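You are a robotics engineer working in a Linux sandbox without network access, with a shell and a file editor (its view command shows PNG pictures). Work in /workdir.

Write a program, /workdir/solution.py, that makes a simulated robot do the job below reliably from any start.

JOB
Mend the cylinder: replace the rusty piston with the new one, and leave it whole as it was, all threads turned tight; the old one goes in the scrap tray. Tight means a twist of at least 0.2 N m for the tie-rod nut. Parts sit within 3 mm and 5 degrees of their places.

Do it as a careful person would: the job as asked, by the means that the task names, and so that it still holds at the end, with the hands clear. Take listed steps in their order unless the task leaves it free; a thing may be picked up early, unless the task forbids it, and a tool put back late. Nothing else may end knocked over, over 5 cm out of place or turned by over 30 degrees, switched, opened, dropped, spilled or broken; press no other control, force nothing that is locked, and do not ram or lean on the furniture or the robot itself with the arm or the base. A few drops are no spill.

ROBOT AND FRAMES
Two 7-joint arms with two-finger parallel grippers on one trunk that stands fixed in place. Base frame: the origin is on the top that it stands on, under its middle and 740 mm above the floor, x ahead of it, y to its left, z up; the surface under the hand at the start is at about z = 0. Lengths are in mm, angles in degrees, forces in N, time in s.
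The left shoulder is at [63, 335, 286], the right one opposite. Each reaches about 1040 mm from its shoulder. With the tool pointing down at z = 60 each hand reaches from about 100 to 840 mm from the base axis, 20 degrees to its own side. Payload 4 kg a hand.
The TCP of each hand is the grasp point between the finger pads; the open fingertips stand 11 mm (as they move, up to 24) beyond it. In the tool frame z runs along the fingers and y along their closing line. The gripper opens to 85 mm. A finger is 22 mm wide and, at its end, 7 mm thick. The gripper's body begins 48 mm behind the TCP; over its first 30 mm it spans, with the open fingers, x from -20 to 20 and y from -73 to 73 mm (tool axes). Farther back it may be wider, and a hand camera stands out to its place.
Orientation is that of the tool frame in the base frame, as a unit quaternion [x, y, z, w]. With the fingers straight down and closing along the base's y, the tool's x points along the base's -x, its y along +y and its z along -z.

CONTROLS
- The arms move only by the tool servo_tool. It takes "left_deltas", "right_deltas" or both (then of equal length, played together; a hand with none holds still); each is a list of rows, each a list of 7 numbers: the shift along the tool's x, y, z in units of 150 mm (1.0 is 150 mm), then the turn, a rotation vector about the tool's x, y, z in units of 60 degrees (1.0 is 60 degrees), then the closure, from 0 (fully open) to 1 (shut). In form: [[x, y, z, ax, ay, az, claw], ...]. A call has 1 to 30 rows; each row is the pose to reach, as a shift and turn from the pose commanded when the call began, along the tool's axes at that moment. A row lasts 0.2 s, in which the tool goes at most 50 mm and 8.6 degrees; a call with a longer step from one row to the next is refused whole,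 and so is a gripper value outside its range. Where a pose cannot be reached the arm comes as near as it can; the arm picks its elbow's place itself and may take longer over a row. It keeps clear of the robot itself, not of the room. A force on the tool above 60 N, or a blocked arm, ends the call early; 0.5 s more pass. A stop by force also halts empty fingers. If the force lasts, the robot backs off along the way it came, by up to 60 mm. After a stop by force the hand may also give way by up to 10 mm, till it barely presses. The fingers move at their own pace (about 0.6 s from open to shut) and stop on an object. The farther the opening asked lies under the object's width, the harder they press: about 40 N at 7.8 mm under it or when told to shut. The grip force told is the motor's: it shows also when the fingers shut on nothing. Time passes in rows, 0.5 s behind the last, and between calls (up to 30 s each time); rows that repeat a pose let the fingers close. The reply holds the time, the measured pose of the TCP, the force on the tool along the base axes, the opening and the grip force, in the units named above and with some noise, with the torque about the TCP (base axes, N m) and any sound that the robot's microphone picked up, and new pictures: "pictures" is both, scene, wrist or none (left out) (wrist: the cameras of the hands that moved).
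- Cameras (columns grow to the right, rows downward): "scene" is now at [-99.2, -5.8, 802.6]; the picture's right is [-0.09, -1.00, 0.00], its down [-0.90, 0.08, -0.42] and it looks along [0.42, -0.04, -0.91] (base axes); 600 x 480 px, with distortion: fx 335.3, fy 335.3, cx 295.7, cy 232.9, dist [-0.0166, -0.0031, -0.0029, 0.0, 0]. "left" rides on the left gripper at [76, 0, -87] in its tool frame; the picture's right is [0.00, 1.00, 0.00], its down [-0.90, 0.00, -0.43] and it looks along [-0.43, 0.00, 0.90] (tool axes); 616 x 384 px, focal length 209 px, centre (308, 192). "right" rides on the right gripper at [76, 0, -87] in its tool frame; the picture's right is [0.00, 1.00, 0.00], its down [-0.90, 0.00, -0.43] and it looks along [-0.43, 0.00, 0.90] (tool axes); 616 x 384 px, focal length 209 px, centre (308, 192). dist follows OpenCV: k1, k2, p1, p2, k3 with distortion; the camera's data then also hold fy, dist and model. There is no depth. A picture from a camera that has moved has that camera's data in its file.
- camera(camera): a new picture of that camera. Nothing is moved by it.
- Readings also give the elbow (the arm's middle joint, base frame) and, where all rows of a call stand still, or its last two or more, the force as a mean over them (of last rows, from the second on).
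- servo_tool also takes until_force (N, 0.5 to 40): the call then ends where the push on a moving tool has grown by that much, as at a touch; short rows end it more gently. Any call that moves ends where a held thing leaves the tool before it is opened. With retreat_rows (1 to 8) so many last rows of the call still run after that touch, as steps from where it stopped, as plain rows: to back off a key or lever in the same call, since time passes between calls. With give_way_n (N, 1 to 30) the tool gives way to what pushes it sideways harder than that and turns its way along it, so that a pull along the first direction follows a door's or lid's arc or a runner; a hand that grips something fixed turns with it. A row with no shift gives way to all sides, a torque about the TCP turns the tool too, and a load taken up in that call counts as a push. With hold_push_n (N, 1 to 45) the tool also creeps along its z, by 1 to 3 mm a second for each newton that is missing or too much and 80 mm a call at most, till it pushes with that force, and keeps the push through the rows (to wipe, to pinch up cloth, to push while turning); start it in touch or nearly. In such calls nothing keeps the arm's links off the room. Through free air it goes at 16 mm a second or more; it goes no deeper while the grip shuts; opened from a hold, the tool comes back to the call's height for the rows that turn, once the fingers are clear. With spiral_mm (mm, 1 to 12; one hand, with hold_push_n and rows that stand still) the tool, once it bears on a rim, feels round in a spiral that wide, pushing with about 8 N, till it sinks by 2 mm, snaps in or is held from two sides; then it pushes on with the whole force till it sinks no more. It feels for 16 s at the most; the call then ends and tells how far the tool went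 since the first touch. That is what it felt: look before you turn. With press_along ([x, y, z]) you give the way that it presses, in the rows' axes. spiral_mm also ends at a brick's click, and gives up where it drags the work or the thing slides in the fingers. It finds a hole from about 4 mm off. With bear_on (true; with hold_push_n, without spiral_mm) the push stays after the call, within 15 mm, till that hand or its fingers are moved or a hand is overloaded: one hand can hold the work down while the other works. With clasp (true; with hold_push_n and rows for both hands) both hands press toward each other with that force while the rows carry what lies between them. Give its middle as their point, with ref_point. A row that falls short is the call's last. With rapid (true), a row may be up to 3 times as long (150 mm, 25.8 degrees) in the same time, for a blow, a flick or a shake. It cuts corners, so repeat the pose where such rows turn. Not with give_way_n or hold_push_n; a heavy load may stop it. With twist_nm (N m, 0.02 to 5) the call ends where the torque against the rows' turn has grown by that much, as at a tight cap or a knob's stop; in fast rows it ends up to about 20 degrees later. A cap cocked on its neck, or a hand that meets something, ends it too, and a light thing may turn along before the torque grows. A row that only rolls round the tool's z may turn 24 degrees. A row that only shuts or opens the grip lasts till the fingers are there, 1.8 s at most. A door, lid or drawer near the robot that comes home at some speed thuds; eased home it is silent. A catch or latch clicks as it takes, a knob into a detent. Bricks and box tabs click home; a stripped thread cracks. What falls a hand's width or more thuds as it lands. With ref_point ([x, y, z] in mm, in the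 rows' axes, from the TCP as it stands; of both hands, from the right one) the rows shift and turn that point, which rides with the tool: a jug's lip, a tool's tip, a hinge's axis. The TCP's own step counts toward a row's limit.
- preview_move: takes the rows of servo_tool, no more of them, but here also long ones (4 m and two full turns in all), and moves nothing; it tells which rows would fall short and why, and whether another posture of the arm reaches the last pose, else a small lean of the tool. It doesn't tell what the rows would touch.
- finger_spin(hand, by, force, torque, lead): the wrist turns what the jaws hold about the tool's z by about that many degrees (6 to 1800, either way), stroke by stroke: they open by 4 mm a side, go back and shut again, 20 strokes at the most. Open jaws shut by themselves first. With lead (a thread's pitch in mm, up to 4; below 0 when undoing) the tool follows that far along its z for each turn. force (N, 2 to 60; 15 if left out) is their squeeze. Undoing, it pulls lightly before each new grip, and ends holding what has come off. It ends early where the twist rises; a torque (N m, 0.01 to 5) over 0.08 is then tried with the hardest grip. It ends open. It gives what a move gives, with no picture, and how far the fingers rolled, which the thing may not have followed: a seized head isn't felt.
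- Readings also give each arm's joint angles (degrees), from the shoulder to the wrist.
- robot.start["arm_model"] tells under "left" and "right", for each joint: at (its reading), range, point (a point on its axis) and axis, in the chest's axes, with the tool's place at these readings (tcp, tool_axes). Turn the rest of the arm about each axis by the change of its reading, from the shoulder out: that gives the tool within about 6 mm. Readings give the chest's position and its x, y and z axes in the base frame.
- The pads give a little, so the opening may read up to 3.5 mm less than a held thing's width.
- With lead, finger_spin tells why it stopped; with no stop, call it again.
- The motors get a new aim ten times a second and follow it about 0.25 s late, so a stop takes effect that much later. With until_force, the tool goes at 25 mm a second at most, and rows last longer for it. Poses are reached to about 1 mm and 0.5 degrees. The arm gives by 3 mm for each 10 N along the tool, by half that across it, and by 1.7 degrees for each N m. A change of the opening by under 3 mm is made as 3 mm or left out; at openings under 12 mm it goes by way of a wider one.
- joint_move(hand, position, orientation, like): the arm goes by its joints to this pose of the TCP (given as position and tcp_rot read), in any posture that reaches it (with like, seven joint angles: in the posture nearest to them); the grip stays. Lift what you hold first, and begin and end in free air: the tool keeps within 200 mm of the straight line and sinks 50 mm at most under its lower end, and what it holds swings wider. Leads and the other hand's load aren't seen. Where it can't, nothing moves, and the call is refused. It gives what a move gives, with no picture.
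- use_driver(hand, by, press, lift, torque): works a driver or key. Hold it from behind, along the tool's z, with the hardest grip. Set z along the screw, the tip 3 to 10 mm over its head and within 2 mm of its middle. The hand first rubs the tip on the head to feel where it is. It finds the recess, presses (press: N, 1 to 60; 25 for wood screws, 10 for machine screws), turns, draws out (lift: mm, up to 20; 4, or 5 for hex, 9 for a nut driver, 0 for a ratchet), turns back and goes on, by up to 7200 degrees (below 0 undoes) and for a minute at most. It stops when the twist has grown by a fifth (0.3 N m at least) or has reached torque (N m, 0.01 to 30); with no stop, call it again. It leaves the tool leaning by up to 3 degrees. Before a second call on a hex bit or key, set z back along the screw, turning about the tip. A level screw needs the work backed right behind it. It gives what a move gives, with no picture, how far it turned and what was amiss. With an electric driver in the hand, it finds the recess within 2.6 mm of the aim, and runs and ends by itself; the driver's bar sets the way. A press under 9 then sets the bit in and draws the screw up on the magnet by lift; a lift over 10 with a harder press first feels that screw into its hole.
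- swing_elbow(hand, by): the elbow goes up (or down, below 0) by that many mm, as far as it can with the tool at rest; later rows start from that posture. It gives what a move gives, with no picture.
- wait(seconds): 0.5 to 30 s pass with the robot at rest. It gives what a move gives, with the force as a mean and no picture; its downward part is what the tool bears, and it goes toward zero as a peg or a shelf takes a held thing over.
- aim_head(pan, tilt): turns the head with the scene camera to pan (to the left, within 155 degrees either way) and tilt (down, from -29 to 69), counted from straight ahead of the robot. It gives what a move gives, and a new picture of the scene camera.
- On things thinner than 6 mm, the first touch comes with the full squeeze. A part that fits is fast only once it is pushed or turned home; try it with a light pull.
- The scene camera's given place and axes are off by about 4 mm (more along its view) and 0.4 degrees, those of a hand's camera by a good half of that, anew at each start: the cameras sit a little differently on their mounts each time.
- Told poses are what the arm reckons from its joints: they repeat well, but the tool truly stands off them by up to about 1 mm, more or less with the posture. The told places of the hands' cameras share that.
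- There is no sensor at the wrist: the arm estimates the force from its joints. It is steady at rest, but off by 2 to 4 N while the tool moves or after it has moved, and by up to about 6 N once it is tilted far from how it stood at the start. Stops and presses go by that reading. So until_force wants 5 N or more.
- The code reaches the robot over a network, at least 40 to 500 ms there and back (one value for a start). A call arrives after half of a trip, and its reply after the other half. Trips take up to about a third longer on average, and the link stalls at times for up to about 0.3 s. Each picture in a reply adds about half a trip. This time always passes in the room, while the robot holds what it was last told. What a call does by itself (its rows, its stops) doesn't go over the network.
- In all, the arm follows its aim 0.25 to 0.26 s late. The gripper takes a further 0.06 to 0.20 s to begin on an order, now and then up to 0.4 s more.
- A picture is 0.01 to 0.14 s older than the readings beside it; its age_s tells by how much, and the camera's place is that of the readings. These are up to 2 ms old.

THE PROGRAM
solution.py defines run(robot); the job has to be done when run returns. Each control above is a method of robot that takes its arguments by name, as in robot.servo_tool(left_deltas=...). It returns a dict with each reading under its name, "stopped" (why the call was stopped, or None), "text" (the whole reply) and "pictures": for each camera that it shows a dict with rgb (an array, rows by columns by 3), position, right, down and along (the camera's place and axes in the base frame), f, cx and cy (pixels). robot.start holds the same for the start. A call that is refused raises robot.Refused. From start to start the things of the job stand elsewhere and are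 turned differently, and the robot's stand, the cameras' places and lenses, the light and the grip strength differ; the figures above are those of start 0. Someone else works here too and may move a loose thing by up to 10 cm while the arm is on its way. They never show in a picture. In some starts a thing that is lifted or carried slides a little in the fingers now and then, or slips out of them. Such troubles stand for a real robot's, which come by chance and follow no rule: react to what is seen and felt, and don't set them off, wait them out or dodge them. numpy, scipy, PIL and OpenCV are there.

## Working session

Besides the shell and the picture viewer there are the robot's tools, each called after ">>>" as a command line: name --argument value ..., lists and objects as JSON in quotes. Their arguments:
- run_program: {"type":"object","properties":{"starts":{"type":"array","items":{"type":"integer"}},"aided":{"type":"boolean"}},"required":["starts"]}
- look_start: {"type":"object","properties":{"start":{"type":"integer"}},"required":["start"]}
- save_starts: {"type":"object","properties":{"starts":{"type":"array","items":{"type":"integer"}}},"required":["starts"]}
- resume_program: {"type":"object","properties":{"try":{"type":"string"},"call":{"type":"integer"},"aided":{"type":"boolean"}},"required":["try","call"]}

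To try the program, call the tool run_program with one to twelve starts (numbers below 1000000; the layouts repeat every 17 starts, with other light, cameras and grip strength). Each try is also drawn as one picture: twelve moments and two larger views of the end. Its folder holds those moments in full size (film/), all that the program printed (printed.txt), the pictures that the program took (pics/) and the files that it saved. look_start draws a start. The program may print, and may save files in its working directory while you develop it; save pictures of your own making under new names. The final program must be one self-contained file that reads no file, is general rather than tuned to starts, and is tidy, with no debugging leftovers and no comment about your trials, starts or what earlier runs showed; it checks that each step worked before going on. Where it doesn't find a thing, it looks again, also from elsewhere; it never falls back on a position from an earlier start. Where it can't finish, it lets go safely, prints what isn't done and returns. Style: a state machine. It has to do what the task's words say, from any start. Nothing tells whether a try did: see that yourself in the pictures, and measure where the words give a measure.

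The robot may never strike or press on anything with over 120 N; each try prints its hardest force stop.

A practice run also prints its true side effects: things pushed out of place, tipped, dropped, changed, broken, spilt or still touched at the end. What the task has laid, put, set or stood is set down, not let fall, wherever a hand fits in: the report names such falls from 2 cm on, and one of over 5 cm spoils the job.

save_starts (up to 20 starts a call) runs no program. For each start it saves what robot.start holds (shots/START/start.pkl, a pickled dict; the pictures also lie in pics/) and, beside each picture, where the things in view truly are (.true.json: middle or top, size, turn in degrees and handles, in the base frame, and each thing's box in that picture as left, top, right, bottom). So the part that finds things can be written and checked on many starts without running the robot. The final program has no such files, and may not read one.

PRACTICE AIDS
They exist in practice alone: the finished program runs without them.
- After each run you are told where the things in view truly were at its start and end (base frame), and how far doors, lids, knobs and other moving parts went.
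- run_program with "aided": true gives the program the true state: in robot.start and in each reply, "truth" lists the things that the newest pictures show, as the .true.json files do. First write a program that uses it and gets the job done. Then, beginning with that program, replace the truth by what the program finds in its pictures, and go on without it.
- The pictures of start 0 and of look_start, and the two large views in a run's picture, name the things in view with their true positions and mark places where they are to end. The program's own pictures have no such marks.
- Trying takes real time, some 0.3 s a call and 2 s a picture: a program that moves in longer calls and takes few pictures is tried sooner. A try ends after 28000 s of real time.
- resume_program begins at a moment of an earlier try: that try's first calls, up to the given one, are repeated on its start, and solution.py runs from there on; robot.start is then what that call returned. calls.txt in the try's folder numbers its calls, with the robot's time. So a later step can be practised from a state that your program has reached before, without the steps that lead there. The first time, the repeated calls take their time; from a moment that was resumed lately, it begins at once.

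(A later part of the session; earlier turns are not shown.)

View /tmp/a.png

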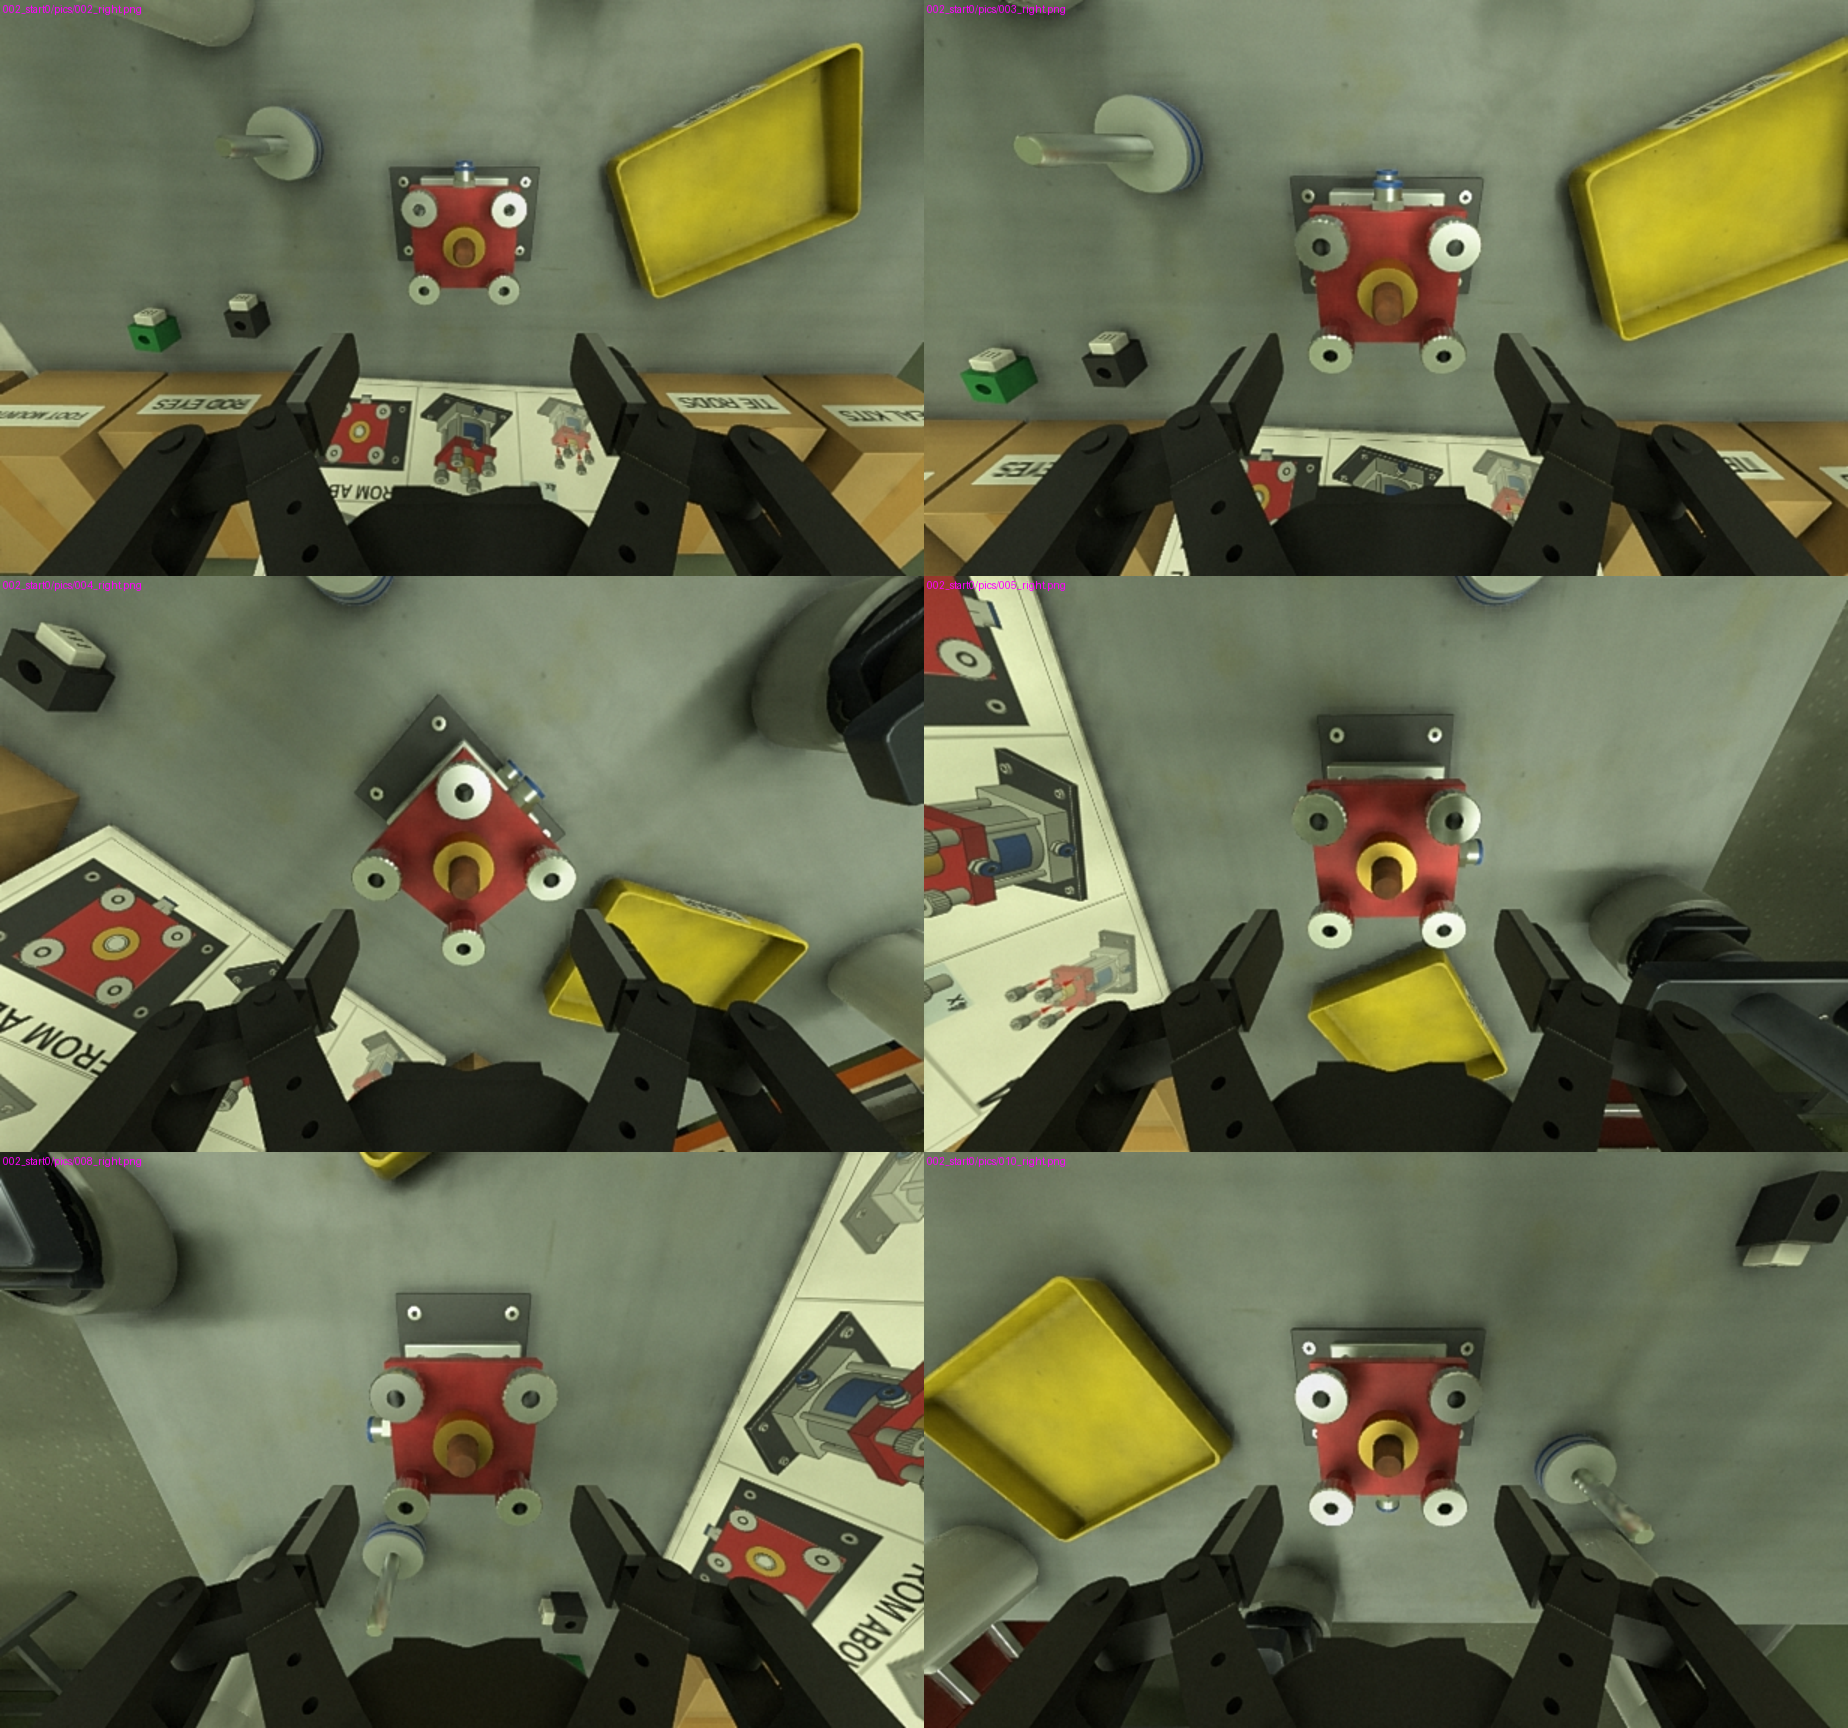

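View /tmp/b.png

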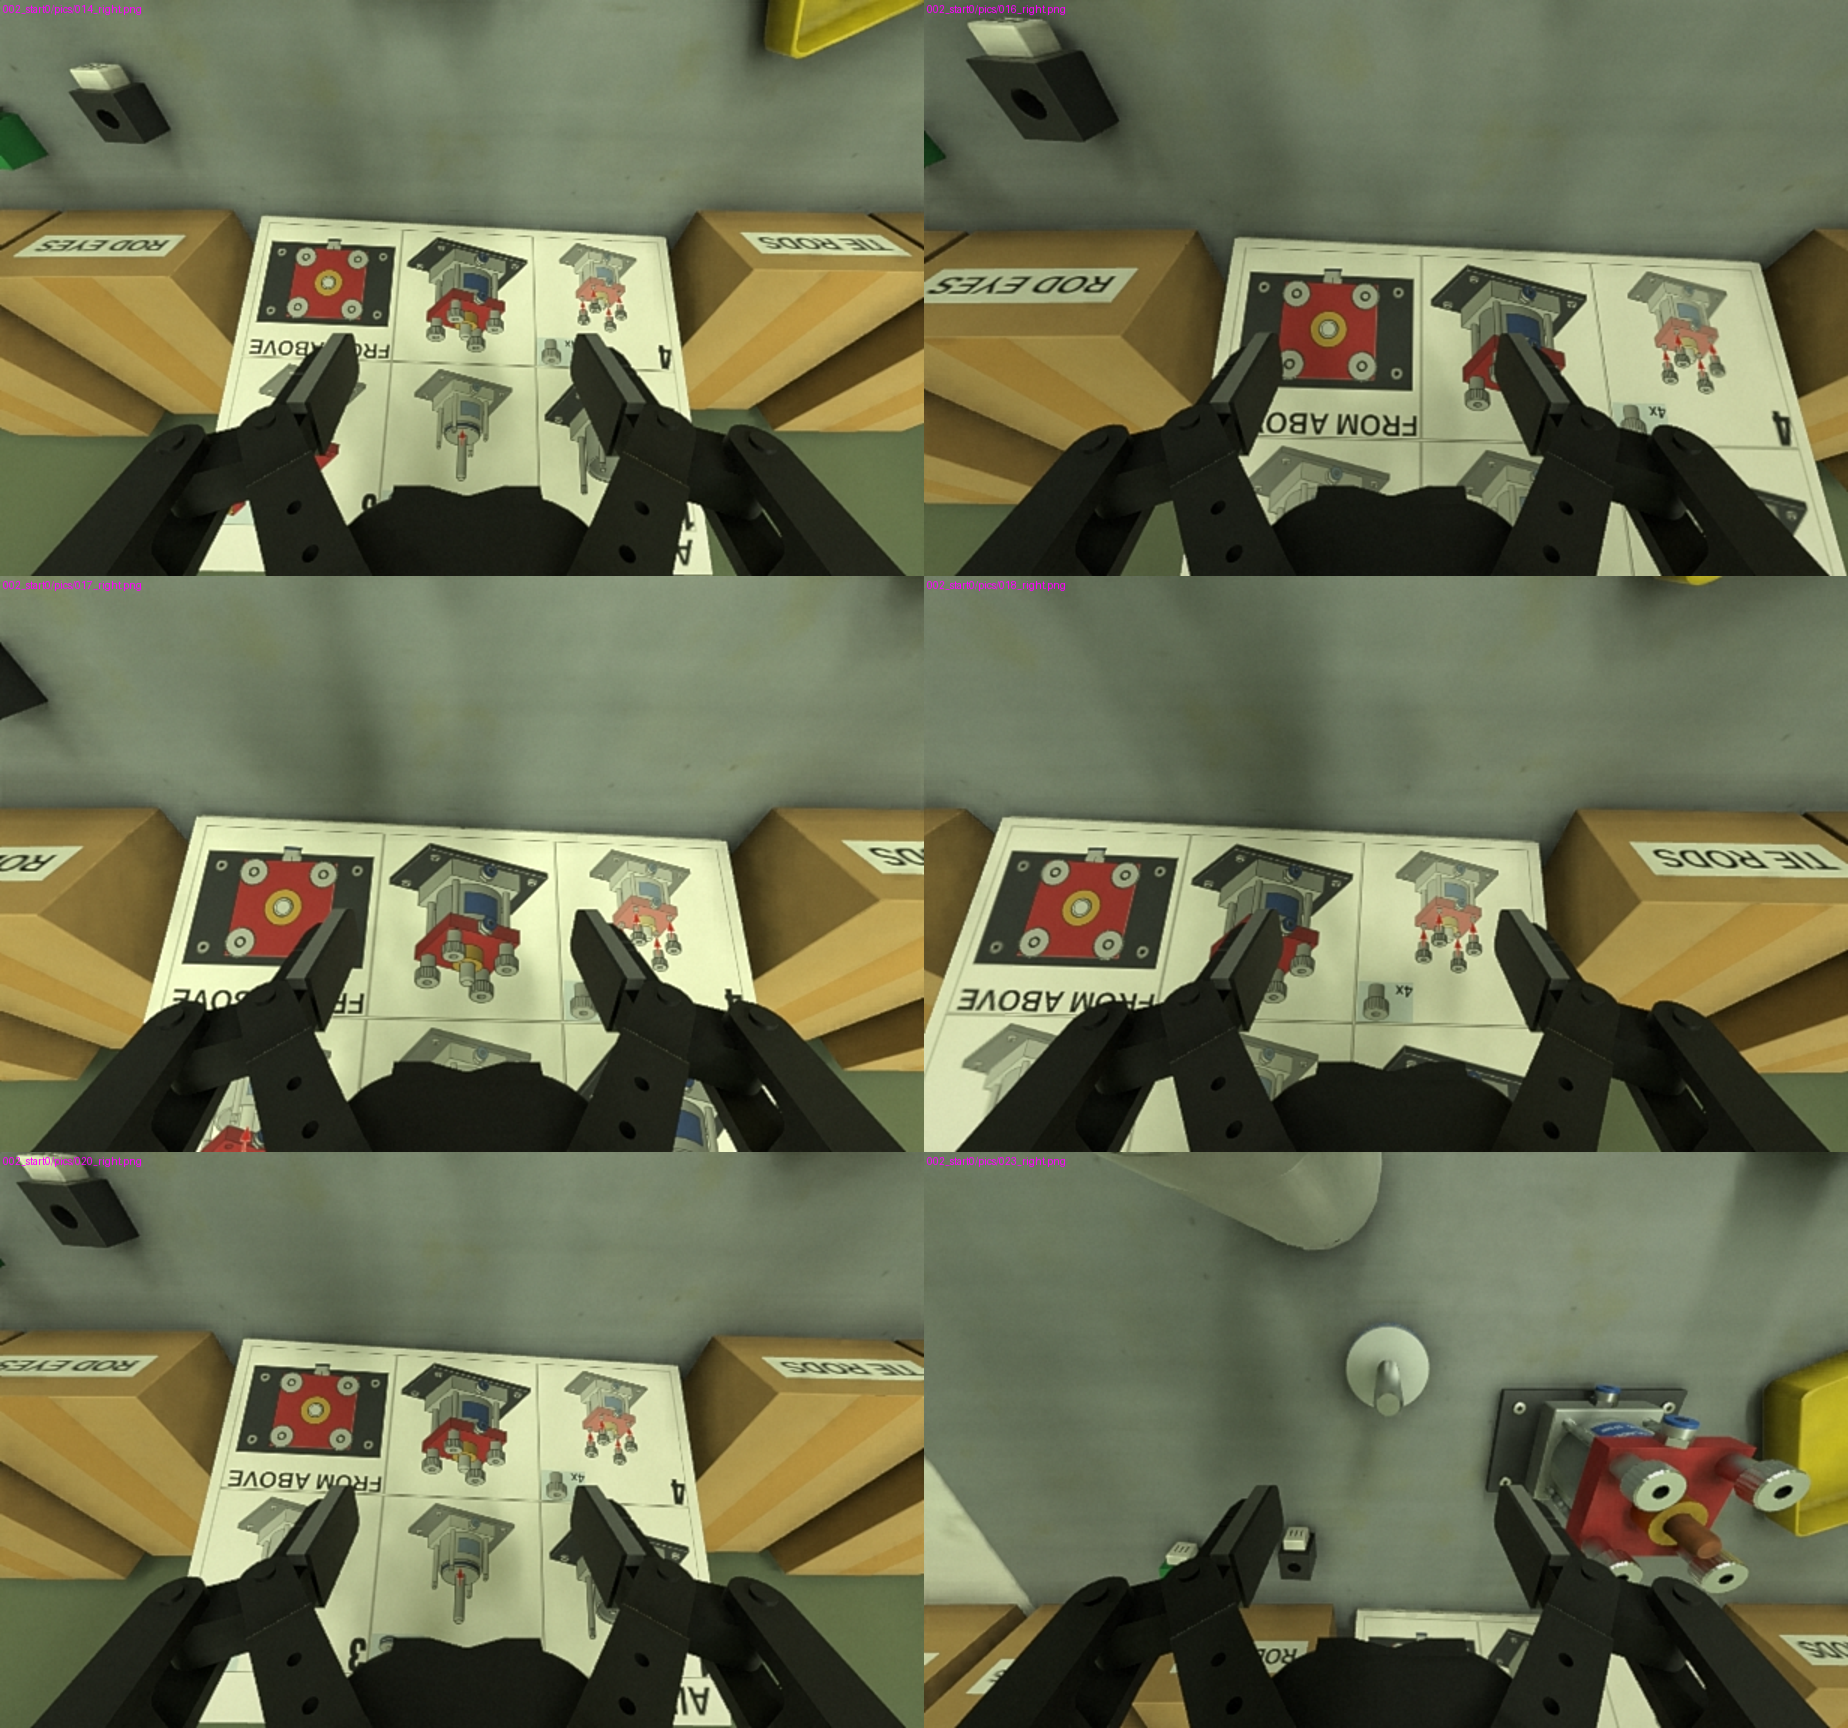

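```bash
cd /workdir; python3 -c "
import pickle,numpy as np
from scipy.spatial.transform import Rotation as Rot
for s in range(17):
    d=pickle.load(open(f'shots/{s}/start.pkl','rb'))
    o=[]
    for c,p in d['pictures'].items():
        o.append((c,p['f'],p['cx'],p['cy'],p.get('dist'),p.get('model')))
        if c!='scene':
            R=Rot.from_quat(d[c+'_tcp_rot']).as_matrix()
            o.append((np.round(R.T@(p['position']-d[c+'_position']),1),np.round(R.T@p['along'],3)))
    print(s,*o[1:], d['left_joint angles'], d['right_joint angles'])
    print('   ',o[0], d['pictures']['scene']['position'])
"
cat > dev/kin.py <<'EOF'
import numpy as np, pickle
from scipy.spatial.transform import Rotation as Rot
def fk(m,q):
    R=np.eye(3);t=np.zeros(3);pts=[];ax=[]
    for a,p,d in zip(np.array(m['axis']),np.array(m['point']),np.radians(np.array(q)-m['at'])):
        pts.append(R@p+t);ax.append(R@a)
        Q=Rot.from_rotvec(a/np.linalg.norm(a)*d).as_matrix()
        t=R@(p-Q@p)+t;R=R@Q
    return R@np.array(m['tcp'])+t, R@np.array(m['tool_axes']).T, np.array(pts), np.array(ax)
if __name__=='__main__':
    np.set_printoptions(precision=2,suppress=True)
    for s in (0,5):
        d=pickle.load(open(f'shots/{s}/start.pkl','rb'))
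        for h in ('left','right'):
            p,R,pts,ax=fk(d['arm_model'][h],np.zeros(7))
            print(h,p,R,np.c_[pts,ax],sep='\n')
EOF
python3 dev/kin.py
```

```text
0 ('right', 209.2, 308.0, 192.0, None, None) (array([ 76.3,  -0.4, -87.1]), array([-0.429, -0.   ,  0.903])) ('left', 209.2, 308.0, 192.0, None, None) (array([ 75.4,  -0.2, -87. ]), array([-0.43 , -0.   ,  0.903])) [31.4, 43.2, -12.1, 48.1, 8.2, 89.4, 139.6] [110.0, -35.6, 74.9, 95.9, 34.4, 93.8, 144.2]
    ('scene', 335.3, 295.7, 232.9, array([-0.0166, -0.0031, -0.0029,  0.    ,  0.    ]), 'radial') [-99.2  -5.8 802.6]
1 ('right', 209.2, 308.0, 192.0, None, None) (array([ 75.1,   0.1, -87.1]), array([-0.429, -0.   ,  0.903])) ('left', 209.2, 308.0, 192.0, None, None) (array([ 76.1,   0.2, -87. ]), array([-0.43 ,  0.   ,  0.903])) [47.6, 35.3, 8.7, 44.8, -5.1, 100.1, 138.6] [12.6, 17.6, 45.6, 93.7, -12.9, 74.2, -144.8]
    ('scene', 319.1, 295.7, 232.9, array([-0.0166, -0.0031, -0.0029,  0.    ,  0.    ]), 'radial') [-98.  -10.9 804.2]
2 ('right', 209.2, 308.0, 192.0, None, None) (array([ 75.8,  -0.4, -86.7]), array([-0.43 , -0.   ,  0.903])) ('left', 209.2, 308.0, 192.0, None, None) (array([ 75.4,   0.5, -86.9]), array([-0.43 , -0.   ,  0.903])) [-17.5, 4.0, 18.5, 91.6, -1.3, 84.7, -144.0] [46.0, 21.5, -0.2, 83.6, 0.1, 75.0, 133.7]
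    ('scene', 260.9, 295.7, 232.9, array([-0.0166, -0.0031, -0.0029,  0.    ,  0.    ]), 'radial') [-95.4   9.3 806.4]
3 ('right', 209.2, 308.0, 192.0, None, None) (array([ 76.2,  -0.4, -86.8]), array([-0.429, -0.   ,  0.903])) ('left', 209.2, 308.0, 192.0, None, None) (array([ 75.4,   0.1, -87. ]), array([-0.429,  0.   ,  0.903])) [10.6, 11.1, 38.2, 81.5, -6.9, 89.7, -152.9] [44.0, 17.3, 0.3, 78.4, -0.2, 84.3, 136.2]
    ('scene', 270.7, 295.7, 232.9, array([-0.0166, -0.0031, -0.0029,  0.    ,  0.    ]), 'radial') [-105.5   31.8  804.3]
4 ('right', 209.2, 308.0, 192.0, None, None) (array([ 75.2,   0.4, -87. ]), array([-0.43 ,  0.   ,  0.903])) ('left', 209.2, 308.0, 192.0, None, None) (array([ 76. ,  -0.1, -86.8]), array([-0.43 , -0.001,  0.903])) [19.6, 35.0, -19.8, 54.9, 11.2, 91.7, 144.4] [-35.9, 26.0, -68.6, 80.0, 24.1, 89.8, 149.4]
    ('scene', 269.2, 295.7, 232.9, array([-0.0166, -0.0031, -0.0029,  0.    ,  0.    ]), 'radial') [-104.1   -7.3  798.8]
5 ('right', 209.2, 308.0, 192.0, None, None) (array([ 75.6,   0.3, -86.8]), array([-0.432,  0.   ,  0.902])) ('left', 209.2, 308.0, 192.0, None, None) (array([ 76.1,  -0.1, -86.9]), array([-0.431, -0.   ,  0.902])) [27.4, 39.7, -13.9, 51.4, 8.8, 89.7, 141.8] [117.3, -32.4, 71.8, 104.2, 30.7, 87.5, 130.0]
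    ('scene', 271.9, 295.7, 232.9, array([-0.0166, -0.0031, -0.0029,  0.    ,  0.    ]), 'radial') [-99.3 -10.6 803. ]
6 ('right', 209.2, 308.0, 192.0, None, None) (array([ 75.7,  -0.5, -86.7]), array([-0.43 ,  0.   ,  0.903])) ('left', 209.2, 308.0, 192.0, None, None) (array([ 75.6,   0.5, -87.2]), array([-0.431, -0.001,  0.902])) [2.2, 0.3, -7.6, 97.7, 0.0, 82.1, 170.2] [42.5, 14.9, 0.8, 79.6, -0.3, 85.4, 138.3]
    ('scene', 274.3, 295.7, 232.9, array([-0.0166, -0.0031, -0.0029,  0.    ,  0.    ]), 'radial') [-107.7   30.6  802.1]
7 ('right', 209.2, 308.0, 192.0, None, None) (array([ 75.2,   0.2, -87. ]), array([-0.429,  0.002,  0.903])) ('left', 209.2, 308.0, 192.0, None, None) (array([ 76.1,   0. , -87. ]), array([-0.429,  0.002,  0.904])) [25.3, 12.9, -18.2, 82.2, 4.0, 85.6, 136.6] [-51.7, 37.6, -92.2, 92.8, 37.6, 89.0, 138.3]
    ('scene', 295.4, 295.7, 232.9, array([-0.0166, -0.0031, -0.0029,  0.    ,  0.    ]), 'radial') [-1.006e+02 -7.000e-01  8.012e+02]
8 ('right', 209.2, 308.0, 192.0, None, None) (array([ 75.7,  -0.6, -87.1]), array([-0.43 ,  0.001,  0.903])) ('left', 209.2, 308.0, 192.0, None, None) (array([ 75.6,   0.4, -87.1]), array([-0.43 , -0.   ,  0.903])) [41.8, 31.5, 2.1, 48.2, -1.1, 100.4, 139.8] [-3.1, 23.9, 38.1, 82.9, -14.8, 78.3, -138.2]
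    ('scene', 281.2, 295.7, 232.9, array([-0.0166, -0.0031, -0.0029,  0.    ,  0.    ]), 'radial') [-101.8  -11.1  801. ]
9 ('right', 209.2, 308.0, 192.0, None, None) (array([ 76.3,  -0. , -86.6]), array([-0.43 ,  0.   ,  0.903])) ('left', 209.2, 308.0, 192.0, None, None) (array([ 75.4,  -0.2, -87.1]), array([-0.43 ,  0.002,  0.903])) [35.9, 32.9, -12.7, 46.5, 7.0, 101.0, 134.7] [15.0, 17.8, 49.9, 90.7, -13.8, 77.9, -143.5]
    ('scene', 288.6, 295.7, 232.9, array([-0.0166, -0.0031, -0.0029,  0.    ,  0.    ]), 'radial') [-102.9  -22.2  802.6]
10 ('right', 209.2, 308.0, 192.0, None, None) (array([ 75.7,  -0.8, -86.7]), array([-0.431, -0.001,  0.902])) ('left', 209.2, 308.0, 192.0, None, None) (array([ 75.5,   0.1, -87.1]), array([-0.43 , -0.001,  0.903])) [-9.5, 7.0, -29.7, 88.4, 3.5, 85.5, 159.7] [3.0, 18.4, -33.6, 80.2, 10.1, 84.4, 143.8]
    ('scene', 267.6, 295.7, 232.9, array([-0.0166, -0.0031, -0.0029,  0.    ,  0.    ]), 'radial') [-103.6   18.   801. ]
11 ('right', 209.2, 308.0, 192.0, None, None) (array([ 75.2,  -0. , -86.7]), array([-0.43 ,  0.001,  0.903])) ('left', 209.2, 308.0, 192.0, None, None) (array([ 75.9,   0.2, -87.4]), array([-0.43 ,  0.   ,  0.903])) [24.8, 39.3, -17.4, 55.0, 10.9, 87.1, 141.0] [117.6, -30.5, 72.4, 100.8, 29.0, 89.3, 131.9]
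    ('scene', 258.1, 295.7, 232.9, array([-0.0166, -0.0031, -0.0029,  0.    ,  0.    ]), 'radial') [-102.5   -1.5  799.7]
12 ('right', 209.2, 308.0, 192.0, None, None) (array([ 75.9,   0.1, -86.8]), array([-0.43 , -0.001,  0.903])) ('left', 209.2, 308.0, 192.0, None, None) (array([ 75.5,  -0.3, -87.5]), array([-0.43 ,  0.001,  0.903])) [0.5, 12.5, -27.7, 82.3, 5.8, 86.6, 151.9] [-22.1, 17.8, -58.6, 86.5, 15.2, 84.2, 143.2]
    ('scene', 266.4, 295.7, 232.9, array([-0.0166, -0.0031, -0.0029,  0.    ,  0.    ]), 'radial') [-103.8    4.2  798.8]
13 ('right', 209.2, 308.0, 192.0, None, None) (array([ 75.6,  -0.5, -86.8]), array([-0.43 ,  0.   ,  0.903])) ('left', 209.2, 308.0, 192.0, None, None) (array([ 75.5,   0.2, -87.2]), array([-0.431,  0.   ,  0.902])) [41.3, 30.3, 2.6, 50.7, -1.3, 99.0, 140.8] [-0.5, 6.4, 32.0, 85.8, -3.4, 88.8, -147.7]
    ('scene', 268.1, 295.7, 232.9, array([-0.0166, -0.0031, -0.0029,  0.    ,  0.    ]), 'radial') [-110.6  -27.1  798.8]
14 ('right', 209.2, 308.0, 192.0, None, None) (array([ 76.1,  -0.3, -87. ]), array([-0.432, -0.001,  0.902])) ('left', 209.2, 308.0, 192.0, None, None) (array([ 75.5,   0. , -87.1]), array([-0.432, -0.   ,  0.902])) [29.0, 24.0, -9.5, 60.8, 3.8, 95.5, 142.7] [109.2, -32.9, 64.0, 103.2, 29.2, 92.3, 132.0]
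    ('scene', 260.6, 295.7, 232.9, array([-0.0166, -0.0031, -0.0029,  0.    ,  0.    ]), 'radial') [-93.9  16.7 808.9]
15 ('right', 209.2, 308.0, 192.0, None, None) (array([ 75.5,   0.6, -86.6]), array([-0.431, -0.001,  0.902])) ('left', 209.2, 308.0, 192.0, None, None) (array([ 75.8,  -0.2, -87.1]), array([-0.43 , -0.001,  0.903])) [134.8, -38.6, 71.1, 91.3, 36.9, 100.7, 119.4] [28.6, 12.6, -14.0, 80.4, 3.0, 87.5, 137.6]
    ('scene', 279.4, 295.7, 232.9, array([-0.0166, -0.0031, -0.0029,  0.    ,  0.    ]), 'radial') [-105.6   14.5  798.8]
16 ('right', 209.2, 308.0, 192.0, None, None) (array([ 75.6,   0.3, -87.2]), array([-0.432,  0.001,  0.902])) ('left', 209.2, 308.0, 192.0, None, None) (array([ 76. ,  -0.2, -87.3]), array([-0.431,  0.   ,  0.902])) [-36.7, 20.6, -71.9, 98.4, 20.2, 75.7, 140.8] [-8.4, 18.7, -44.0, 89.6, 13.2, 77.1, 142.8]
    ('scene', 273.3, 295.7, 232.9, array([-0.0166, -0.0031, -0.0029,  0.    ,  0.    ]), 'radial') [-99.4   3.5 802.3]
left
[  59.98  328.61 1044.64]
[[-1. -0.  0.]
 [ 0. -1. -0.]
 [ 0. -0.  1.]]
[[  60.    330.   -128.3     0.      0.     -1.  ]
 [  59.99  335.39    0.     -0.      1.      0.  ]
 [  60.01  341.74  210.38    0.      0.      1.  ]
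 [  59.95  335.39  420.81    0.      1.      0.  ]
 [  60.04  328.99  629.23    0.     -0.      1.  ]
 [  60.02  328.84  735.14    0.      1.     -0.  ]
 [  59.97  328.62  902.64    0.     -0.      1.  ]]
right
[  60.03 -328.63 1044.53]
[[-1.  0. -0.]
 [-0. -1.  0.]
 [-0.  0.  1.]]
[[  60.   -330.   -128.3     0.      0.      1.  ]
 [  59.95 -335.41    0.     -0.      1.      0.  ]
 [  60.05 -341.76  210.37   -0.      0.     -1.  ]
 [  60.05 -335.4   420.71   -0.      1.      0.  ]
 [  59.98 -329.04  629.14    0.     -0.     -1.  ]
 [  59.97 -328.89  735.03    0.      1.      0.  ]
 [  59.97 -328.64  902.53    0.     -0.     -1.  ]]
left
[  59.86  328.67 1044.6 ]
[[-1.  0. -0.]
 [-0. -1.  0.]
 [-0.  0.  1.]]
[[  60.    330.   -128.3     0.      0.     -1.  ]
 [  60.01  335.41    0.     -0.      1.      0.  ]
 [  59.94  341.76  210.36   -0.     -0.      1.  ]
 [  59.97  335.36  420.83   -0.      1.     -0.  ]
 [  59.97  329.01  629.23   -0.      0.      1.  ]
 [  60.02  328.83  735.1    -0.      1.     -0.  ]
 [  59.92  328.65  902.5    -0.      0.      1.  ]]
right
[  59.94 -328.62 1044.69]
[[-1. -0. -0.]
 [ 0. -1.  0.]
 [-0.  0.  1.]]
[[  60.   -330.   -128.3     0.      0.      1.  ]
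 [  60.02 -335.41    0.      0.      1.      0.  ]
 [  59.98 -341.79  210.45    0.      0.     -1.  ]
 [  59.92 -335.35  420.78   -0.      1.      0.  ]
 [  59.9  -329.    629.24   -0.      0.     -1.  ]
 [  59.9  -328.87  735.19    0.      1.      0.  ]
 [  59.93 -328.63  902.69    0.     -0.     -1.  ]]
```

```bash
cd /workdir; cat > dev/lib0.py <<'EOF'
import numpy as np, pickle, os, time
from scipy.spatial.transform import Rotation as Rot
from PIL import Image
np.set_printoptions(precision=2, suppress=True, linewidth=200)

def down(yaw, tilt=0.):
    return Rot.from_euler('z', yaw, degrees=True).as_matrix() @ np.diag([-1., 1., -1.]) @ Rot.from_euler('y', tilt, degrees=True).as_matrix()

def claw(w): return float(np.clip(1 - w/85., 0, 1))

def extra(r):
    known = ('time_s','left_','right_','chest','head pan')
    return ' | '.join(l for l in r['text'].split('\n') if not l.startswith(known))

class Arm:
    def __init__(s, robot, name):
        s.robot, s.name = robot, name
        s.take(robot.start); s.claw = 0.; s.sync()
    def sync(s):
        s.cp, s.cR = s.p.copy(), s.R.copy()
    def take(s, r):
        s.r = r
        s.p = np.array(r[s.name+'_position'], float)
        s.R = Rot.from_quat(r[s.name+'_tcp_rot']).as_matrix()
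    def rows(s, p, R, claw, step=35., turn=8.):
        d = s.cR.T @ (np.array(p, float) - s.cp)
        rv = Rot.from_matrix(s.cR.T @ R).as_rotvec(degrees=True)
        n = int(max(1, np.ceil(np.linalg.norm(d)/step), np.ceil(np.linalg.norm(rv)/turn)))
        return [[*map(float, d*k/n/150), *map(float, rv*k/n/60), float(claw)] for k in range(1, n+1)]
    def show(s, tag, r):
        s.take(r)
        e = Rot.from_matrix(s.R @ s.cR.T).as_rotvec(degrees=True)
        n = s.name
        print(f"t{r['time_s']} {tag}", 'p', s.p, 'err', s.p-s.cp, e, 'yaw %.1f'%np.degrees(np.arctan2(-s.R[1,0], -s.R[0,0])), 'F', r[n+'_ft_force'], 'M', r[n+'_moment'], 'w', r[n+'_grip_width'], r[n+'_grip_force'], 'q', r[n+'_joint angles'], r['stopped'], extra(r))
    def move(s, p=None, R=None, claw=None, step=35., turn=8., hold=0, **kw):
        R = s.cR if R is None else R
        p = s.cp if p is None else np.array(p, float)
        if claw is not None: s.claw = claw
        while True:
            rows = s.rows(p, R, s.claw, step, turn)
            if len(rows)+hold <= 30: break
            s.take(s.robot.servo_tool(**{s.name+'_deltas': rows[:25]}))
            s.cp = s.cp + s.cR @ np.array(rows[24][:3])*150
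            s.cR = s.cR @ Rot.from_rotvec(np.array(rows[24][3:6])*60, degrees=True).as_matrix()
        rows += [rows[-1]]*hold
        r = s.robot.servo_tool(**{s.name+'_deltas': rows}, **kw)
        s.cp, s.cR = p.copy(), R.copy()
        s.show('move', r)
        if r['stopped']: s.sync()
        return r
    def joint(s, p, R, like=None):
        kw = {} if like is None else dict(like=[float(x) for x in like])
        r = s.robot.joint_move(hand=s.name, position=[float(x) for x in p], orientation=[float(x) for x in Rot.from_matrix(R).as_quat()], **kw)
        s.cp, s.cR = np.array(p, float), R.copy()
        s.show('joint', r); return r
    def spin(s, **kw):
        r = s.robot.finger_spin(hand=s.name, **kw)
        s.show('spin %s'%kw, r); return r
def truth(r, *names):
    for t in r.get('truth', []):
        if any(n in t['name'] for n in names): print('   T', t['name'], t.get('centre', t.get('top')), t.get('yaw'), t.get('tilt'), t.get('foot_top_z'))
EOF
cat dev/lib0.py > solution.py; cat >> solution.py <<'EOF'

def run(robot):
    a = Arm(robot, 'left')
    C = np.array([254., -111, 0])
    a.move([450, -23, 330])
    a.move([300, 0, 330], down(60))
    a.move(C+[0,0,250], down(120))
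    a.move(C+[0,0,170], down(120), pictures='wrist')
    a.move(hold=3)
    a.move(C+[1,0,170])
    a.move(C+[0,0,170], hold=2)
    N = C+[31,31,0]
    for w in (70, 50, 36):
        a.move(N+[0,0,170], claw=claw(w), hold=2, pictures='wrist')
    a.move(N+[0,0,128], step=10, hold=1, pictures='both')
    truth(a.r, 'nut')
    r = a.spin(by=-360, force=30, lead=-1.5); print(r['text']); print(r.keys())
    truth(robot.camera(camera='left'), 'nut')
    for k in range(3):
        r = a.spin(by=-360, force=15, lead=-1.5)
        truth(robot.camera(camera='left'), 'nut')
EOF
```

```text
(no output)
```

>>> run_program --starts '[0]' --aided true

```text
start 0: the program ran to its end; ended at 160 s after 19 calls; force stops 0; side effects: none; picture: runs/003_start0/film.png
truly, at the start (base frame, mm): new piston middle [184.0, -280.0, 50.0], turned 142.0 degrees; cylinder head middle [247.0, -111.0, 92.0], turned -90.0 degrees; tie-rod nut middle [223.0, -80.0, 108.0], turned -90.0 degrees; tie-rod nut middle [223.0, -142.0, 108.0], turned -90.0 degrees; tie-rod nut middle [285.0, -80.0, 108.0], turned -90.0 degrees; tie-rod nut middle [285.0, -142.0, 108.0], turned -90.0 degrees; rusty piston middle [254.0, -111.0, 80.0], turned -90.0 degrees; scrap tray top [224.0, 152.0, 4.0], turned -62.0 degrees; cylinder leaflet middle [582.0, -111.0, 133.0], turned -93.0 degrees; black solenoid middle [369.0, -371.0, 16.0], turned -93.0 degrees; stock carton middle [599.0, 206.0, 45.0], turned -91.0 degrees; green solenoid middle [389.0, -491.0, 16.0], turned -99.0 degrees; stock carton middle [599.0, -428.0, 50.0], turned -89.0 degrees; stock carton middle [599.0, -608.0, 65.0], turned -90.0 degrees
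truly, at the end (base frame, mm): new piston middle [184.0, -280.0, 50.0], turned 142.0 degrees; cylinder head middle [247.0, -111.0, 92.0], turned -90.0 degrees; tie-rod nut middle [223.0, -80.0, 108.0], turned -90.0 degrees; tie-rod nut middle [223.0, -142.0, 108.0], turned -90.0 degrees; tie-rod nut middle [285.0, -80.0, 113.0], turned -89.0 degrees; tie-rod nut middle [285.0, -142.0, 108.0], turned -90.0 degrees; rusty piston middle [254.0, -111.0, 80.0], turned -90.0 degrees; scrap tray top [224.0, 152.0, 4.0], turned -62.0 degrees; scrap tray middle [224.0, 152.0, 15.0], turned -62.0 degrees; cylinder leaflet middle [582.0, -111.0, 133.0], turned -93.0 degrees; black solenoid middle [369.0, -371.0, 16.0], turned -93.0 degrees; green solenoid middle [389.0, -491.0, 16.0], turned -99.0 degrees; stock carton middle [599.0, -428.0, 50.0], turned -89.0 degrees; stock carton middle [599.0, -608.0, 65.0], turned -90.0 degrees; stock carton middle [599.0, 206.0, 45.0], turned -91.0 degrees
10.0, -35.7, 74.9, 95.9, 34.4, 93.8, 144.2]
right_elbow: [152.1, -552.0, 631.1]
chest position: [0.1, 0.2, 285.7]
chest axes: [[1.0, 0.0, 0.0], [0.0, 1.0, 0.0], [0.0, 0.0, 1.0]]
head pan, tilt: [-5.4, 65.1]
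fingers rolled: -360.0
strokes: 3
dict_keys(['stopped', 'text', 'time_s', 'left_position', 'left_tcp_rot', 'left_ft_force', 'left_mean force', 'left_moment', 'left_grip_width', 'left_grip_force', 'left_joint angles', 'left_elbow', 'right_position', 'right_tcp_rot', 'right_ft_force', 'right_mean force', 'right_moment', 'right_grip_width', 'right_grip_force', 'right_joint angles', 'right_elbow', 'chest position', 'chest axes', 'head pan, tilt', 'fingers rolled', 'strokes', 'truth', 'pictures'])
   T tie-rod nut [223.0, -80.0, 108.0] -90.0 0 [94.0, 122.0]
   T tie-rod nut [223.0, -142.0, 108.0] -90.0 0 [94.0, 122.0]
   T tie-rod nut [285.0, -80.0, 109.0] -90.0 0 [95.0, 123.0]
   T tie-rod nut [285.0, -142.0, 108.0] -90.0 0 [94.0, 122.0]
t85.0 spin {'by': -360, 'force': 15, 'lead': -1.5} p [285.1 -79.9 130.4] err [0.1 0.1 2.4] [ -0.34  -0.22 179.9 ] yaw -60.1 F [-0.2, 0.4, 0.0] M [-0.1, -0.17, 0.12] w 38.0 0.0 q [89.6, 37.9, 44.7, 98.4, -30.8, 56.7, -153.5] None fingers rolled: -360.0 | strokes: 3
   T tie-rod nut [223.0, -80.0, 108.0] -90.0 0 [94.0, 122.0]
   T tie-rod nut [223.0, -142.0, 108.0] -90.0 0 [94.0, 122.0]
   T tie-rod nut [285.0, -80.0, 110.0] -90.0 0 [96.0, 124.0]
   T tie-rod nut [285.0, -142.0, 108.0] -90.0 0 [94.0, 122.0]
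t121.9 spin {'by': -360, 'force': 15, 'lead': -1.5} p [285.  -80.1 132.3] err [ 0.  -0.1  4.3] [  -0.38    0.42 -179.33] yaw -59.3 F [-1.1, 0.0, 0.0] M [-0.05, -0.21, 0.13] w 38.0 0.2 q [89.8, 38.1, 45.5, 98.0, -31.5, 57.7, -153.5] None fingers rolled: -360.0 | strokes: 3
   T tie-rod nut [223.0, -80.0, 108.0] -90.0 0 [94.0, 122.0]
   T tie-rod nut [223.0, -142.0, 108.0] -90.0 0 [94.0, 122.0]
   T tie-rod nut [285.0, -80.0, 112.0] -89.0 0 [98.0, 126.0]
   T tie-rod nut [285.0, -142.0, 108.0] -90.0 0 [94.0, 122.0]
t159.1 spin {'by': -360, 'force': 15, 'lead': -1.5} p [285.4 -80.4 134.2] err [ 0.4 -0.4  6.2] [  -0.89   -0.11 -179.33] yaw -59.3 F [-1.1, 0.1, 0.6] M [-0.17, -0.22, 0.16] w 38.0 0.1 q [89.5, 38.0, 45.6, 97.8, -31.7, 58.1, -153.3] None fingers rolled: -360.0 | strokes: 3
   T tie-rod nut [223.0, -80.0, 108.0] -90.0 0 [94.0, 122.0]
   T tie-rod nut [223.0, -142.0, 108.0] -90.0 0 [94.0, 122.0]
   T tie-rod nut [285.0, -80.0, 113.0] -89.0 0 [99.0, 127.0]
   T tie-rod nut [285.0, -142.0, 108.0] -90.0 0 [94.0, 122.0]
```

```bash
cd /workdir; cat $(ls -d runs/* | tail -1)/printed.txt
```

```text
t1.3 move p [449.4 -23.5 330. ] err [-0.6 -0.5  0. ] [-0.11 -0.23  0.  ] yaw 0.0 F [0.1, -0.8, 0.3] M [0.07, -0.08, 0.15] w 85.2 0.0 q [34.7, 31.0, -14.2, 61.4, 7.4, 88.2, 132.8] None left joints allow a turn about the tool's z of: [50.0, -340.0]
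t3.8 move p [299.4  -0.5 330.2] err [-0.6 -0.5  0.2] [ 0.06 -0.1   0.  ] yaw 60.0 F [1.0, -0.5, 1.1] M [0.2, 0.01, 0.26] w 85.2 0.0 q [48.3, 13.9, -7.4, 86.3, 1.9, 80.0, 64.2] None left joints allow a turn about the tool's z of: [120.0, -250.0]
t6.2 move p [ 253.7 -111.7  250.2] err [-0.3 -0.7  0.2] [ 0.26 -0.02  0.25] yaw 120.3 F [-0.2, 1.1, 0.3] M [-0.23, -0.19, 0.24] w 85.2 0.1 q [67.9, 26.3, 2.7, 82.9, -1.2, 71.1, -5.4] None left joints allow a turn about the tool's z of: [230.0, -210.0]
t7.7 move p [ 254.  -111.1  170. ] err [ 0.  -0.1  0. ] [0.16 0.04 0.1 ] yaw 120.1 F [-0.2, -0.1, 1.6] M [-0.09, -0.12, 0.19] w 85.2 0.0 q [67.4, 31.0, 1.9, 91.1, -1.1, 58.2, -5.2] None left joints allow a turn about the tool's z of: [230.0, -210.0]
t9.5 move p [ 254.1 -111.1  170.4] err [ 0.1 -0.1  0.4] [0.06 0.1  0.1 ] yaw 120.1 F [-0.3, -0.4, 1.3] M [-0.03, -0.15, 0.15] w 85.2 0.1 q [67.4, 30.9, 1.9, 91.2, -1.1, 58.1, -5.2] None left joints allow a turn about the tool's z of: [230.0, -210.0]
t10.6 move p [ 255.4 -111.3  170.1] err [ 0.4 -0.3  0.1] [0.06 0.1  0.1 ] yaw 120.1 F [-0.6, 0.1, 0.7] M [-0.05, -0.06, 0.21] w 85.2 0.0 q [67.2, 31.0, 1.9, 91.1, -1.1, 58.1, -5.1] None left joints allow a turn about the tool's z of: [230.0, -210.0]
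t12.0 move p [ 254.2 -111.2  170.1] err [ 0.2 -0.2  0.1] [0.06 0.1  0.1 ] yaw 120.1 F [-0.7, 0.3, 1.2] M [-0.03, -0.1, 0.19] w 85.2 0.0 q [67.3, 30.9, 1.9, 91.2, -1.1, 58.1, -5.2] None left joints allow a turn about the tool's z of: [230.0, -210.0]
t13.6 move p [284.3 -80.4 169.9] err [-0.7 -0.4 -0.1] [0.16 0.04 0.16] yaw 120.2 F [-1.6, -1.2, 0.8] M [0.19, -0.29, 0.31] w 70.5 0.0 q [62.5, 29.3, 2.0, 94.2, -1.1, 56.7, -0.3] None left joints allow a turn about the tool's z of: [230.0, -230.0]
t15.4 move p [284.2 -80.5 169.7] err [-0.8 -0.5 -0.3] [0.16 0.04 0.16] yaw 120.2 F [-1.6, -1.2, 0.8] M [0.2, -0.28, 0.31] w 50.4 0.1 q [62.5, 29.3, 2.0, 94.2, -1.1, 56.7, -0.3] None left joints allow a turn about the tool's z of: [230.0, -230.0]
t17.2 move p [284.2 -80.5 169.7] err [-0.8 -0.5 -0.3] [0.16 0.04 0.16] yaw 120.2 F [-1.6, -1.3, 0.9] M [0.21, -0.28, 0.31] w 36.4 0.1 q [62.5, 29.3, 2.0, 94.2, -1.1, 56.7, -0.3] None left joints allow a turn about the tool's z of: [230.0, -230.0]
t19.6 move p [284.7 -80.1 127.9] err [-0.3 -0.1 -0.1] [0.21 0.14 0.1 ] yaw 120.1 F [-0.9, 0.3, 0.4] M [0.01, -0.28, 0.12] w 36.4 0.2 q [63.1, 32.7, 2.9, 97.3, -2.0, 50.2, 0.6] None left joints allow a turn about the tool's z of: [230.0, -230.0]
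   T tie-rod nut [223.0, -80.0, 108.0] -90.0 0 [94.0, 122.0]
   T tie-rod nut [223.0, -142.0, 108.0] -90.0 0 [94.0, 122.0]
   T tie-rod nut [285.0, -80.0, 108.0] -90.0 0 [94.0, 122.0]
   T tie-rod nut [285.0, -142.0, 108.0] -90.0 0 [94.0, 122.0]
t48.1 spin {'by': -360, 'force': 30, 'lead': -1.5} p [285.2 -79.9 129. ] err [0.2 0.1 1. ] [ -0.22   0.34 179.74] yaw -60.3 F [0.3, 0.2, 0.1] M [0.0, -0.07, 0.15] w 38.0 0.1 q [90.0, 38.3, 45.7, 98.7, -32.1, 56.7, -152.2] None fingers rolled: -360.0 | strokes: 3
time_s: 48.1
left_position: [285.2, -79.9, 129.0]
left_tcp_rot: [0.502, 0.865, -0.001, 0.002]
left_ft_force: [0.3, 0.2, 0.1]
left_mean force: [0.3, 0.2, 0.15]
left_moment: [0.0, -0.07, 0.15]
left_grip_width: 38.0
left_grip_force: 0.1
left_joint angles: [90.0, 38.3, 45.7, 98.7, -32.1, 56.7, -152.2]
left_elbow: [67.1, 66.2, 613.1]
right_position: [403.2, -364.6, 346.2]
right_tcp_rot: [0.001, 1.0, 0.0, 0.001]
right_ft_force: [0.2, -0.1, 0.1]
right_mean force: [0.17, -0.2, 0.11]
right_moment: [0.04, 0.02, 0.0]
right_grip_width: 85.2
right_grip_force: 0.1
right_joint angles: [110.0, -35.7, 74.9, 95.9, 34.4, 93.8, 144.2]
right_elbow: [152.1, -552.0, 631.1]
chest position: [0.1, 0.2, 285.7]
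chest axes: [[1.0, 0.0, 0.0], [0.0, 1.0, 0.0], [0.0, 0.0, 1.0]]
head pan, tilt: [-5.4, 65.1]
fingers rolled: -360.0
strokes: 3
dict_keys(['stopped', 'text', 'time_s', 'left_position', 'left_tcp_rot', 'left_ft_force', 'left_mean force', 'left_moment', 'left_grip_width', 'left_grip_force', 'left_joint angles', 'left_elbow', 'right_position', 'right_tcp_rot', 'right_ft_force', 'right_mean force', 'right_moment', 'right_grip_width', 'right_grip_force', 'right_joint angles', 'right_elbow', 'chest position', 'chest axes', 'head pan, tilt', 'fingers rolled', 'strokes', 'truth', 'pictures'])
   T tie-rod nut [223.0, -80.0, 108.0] -90.0 0 [94.0, 122.0]
   T tie-rod nut [223.0, -142.0, 108.0] -90.0 0 [94.0, 122.0]
   T tie-rod nut [285.0, -80.0, 109.0] -90.0 0 [95.0, 123.0]
   T tie-rod nut [285.0, -142.0, 108.0] -90.0 0 [94.0, 122.0]
t85.0 spin {'by': -360, 'force': 15, 'lead': -1.5} p [285.1 -79.9 130.4] err [0.1 0.1 2.4] [ -0.34  -0.22 179.9 ] yaw -60.1 F [-0.2, 0.4, 0.0] M [-0.1, -0.17, 0.12] w 38.0 0.0 q [89.6, 37.9, 44.7, 98.4, -30.8, 56.7, -153.5] None fingers rolled: -360.0 | strokes: 3
   T tie-rod nut [223.0, -80.0, 108.0] -90.0 0 [94.0, 122.0]
   T tie-rod nut [223.0, -142.0, 108.0] -90.0 0 [94.0, 122.0]
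   T tie-rod nut [285.0, -80.0, 110.0] -90.0 0 [96.0, 124.0]
   T tie-rod nut [285.0, -142.0, 108.0] -90.0 0 [94.0, 122.0]
t121.9 spin {'by': -360, 'force': 15, 'lead': -1.5} p [285.  -80.1 132.3] err [ 0.  -0.1  4.3] [  -0.38    0.42 -179.33] yaw -59.3 F [-1.1, 0.0, 0.0] M [-0.05, -0.21, 0.13] w 38.0 0.2 q [89.8, 38.1, 45.5, 98.0, -31.5, 57.7, -153.5] None fingers rolled: -360.0 | strokes: 3
   T tie-rod nut [223.0, -80.0, 108.0] -90.0 0 [94.0, 122.0]
   T tie-rod nut [223.0, -142.0, 108.0] -90.0 0 [94.0, 122.0]
   T tie-rod nut [285.0, -80.0, 112.0] -89.0 0 [98.0, 126.0]
   T tie-rod nut [285.0, -142.0, 108.0] -90.0 0 [94.0, 122.0]
t159.1 spin {'by': -360, 'force': 15, 'lead': -1.5} p [285.4 -80.4 134.2] err [ 0.4 -0.4  6.2] [  -0.89   -0.11 -179.33] yaw -59.3 F [-1.1, 0.1, 0.6] M [-0.17, -0.22, 0.16] w 38.0 0.1 q [89.5, 38.0, 45.6, 97.8, -31.7, 58.1, -153.3] None fingers rolled: -360.0 | strokes: 3
   T tie-rod nut [223.0, -80.0, 108.0] -90.0 0 [94.0, 122.0]
   T tie-rod nut [223.0, -142.0, 108.0] -90.0 0 [94.0, 122.0]
   T tie-rod nut [285.0, -80.0, 113.0] -89.0 0 [99.0, 127.0]
   T tie-rod nut [285.0, -142.0, 108.0] -90.0 0 [94.0, 122.0]
```

```bash
cd /workdir; cat dev/lib0.py > solution.py; cat >> solution.py <<'EOF'

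def run(robot):
    a = Arm(robot, 'left')
    C = np.array([254., -111, 0])
    a.move([450, -23, 330])
    a.move([300, 0, 330], down(30))
    a.move(C+[0,0,250], down(30))
    N = C+[31,31,0]
    a.move(N+[0,0,170], claw=claw(36), hold=2, pictures='wrist')
    a.move(N+[0,0,128], step=10, hold=1, pictures='wrist')
    truth(a.r, 'nut')
    for k in range(3):
        r = a.spin(by=-1800, force=30, lead=-1.25)
        truth(robot.camera(camera='left'), 'nut')
        if r['left_grip_force'] > 5: break
    a.sync(); a.claw = 1
    z0 = a.p[2]
    a.move(a.cp+[0,0,40], step=10, pictures='wrist'); truth(a.r, 'nut')
    a.move(a.cp+[0,0,0], down(120), pictures='wrist'); truth(a.r, 'nut')
    a.move(N+[60,0,z0+20], down(180), pictures='wrist'); truth(a.r, 'nut')
    a.move(N+[0,0,z0+20], down(210), pictures='wrist'); truth(a.r, 'nut')
    a.move(N+[0,0,z0+6])
    a.move(N+[0,0,z0-8], step=1, until_force=6, pictures='wrist'); truth(a.r, 'nut')
    for k in range(3):
        r = a.spin(by=1800, force=15, lead=1.25, torque=0.3)
        truth(robot.camera(camera='left'), 'nut')
        if r['stopped'] or abs(r['fingers rolled'])<1700: break
    print(r['text'])
EOF
```

```text
(no output)
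```

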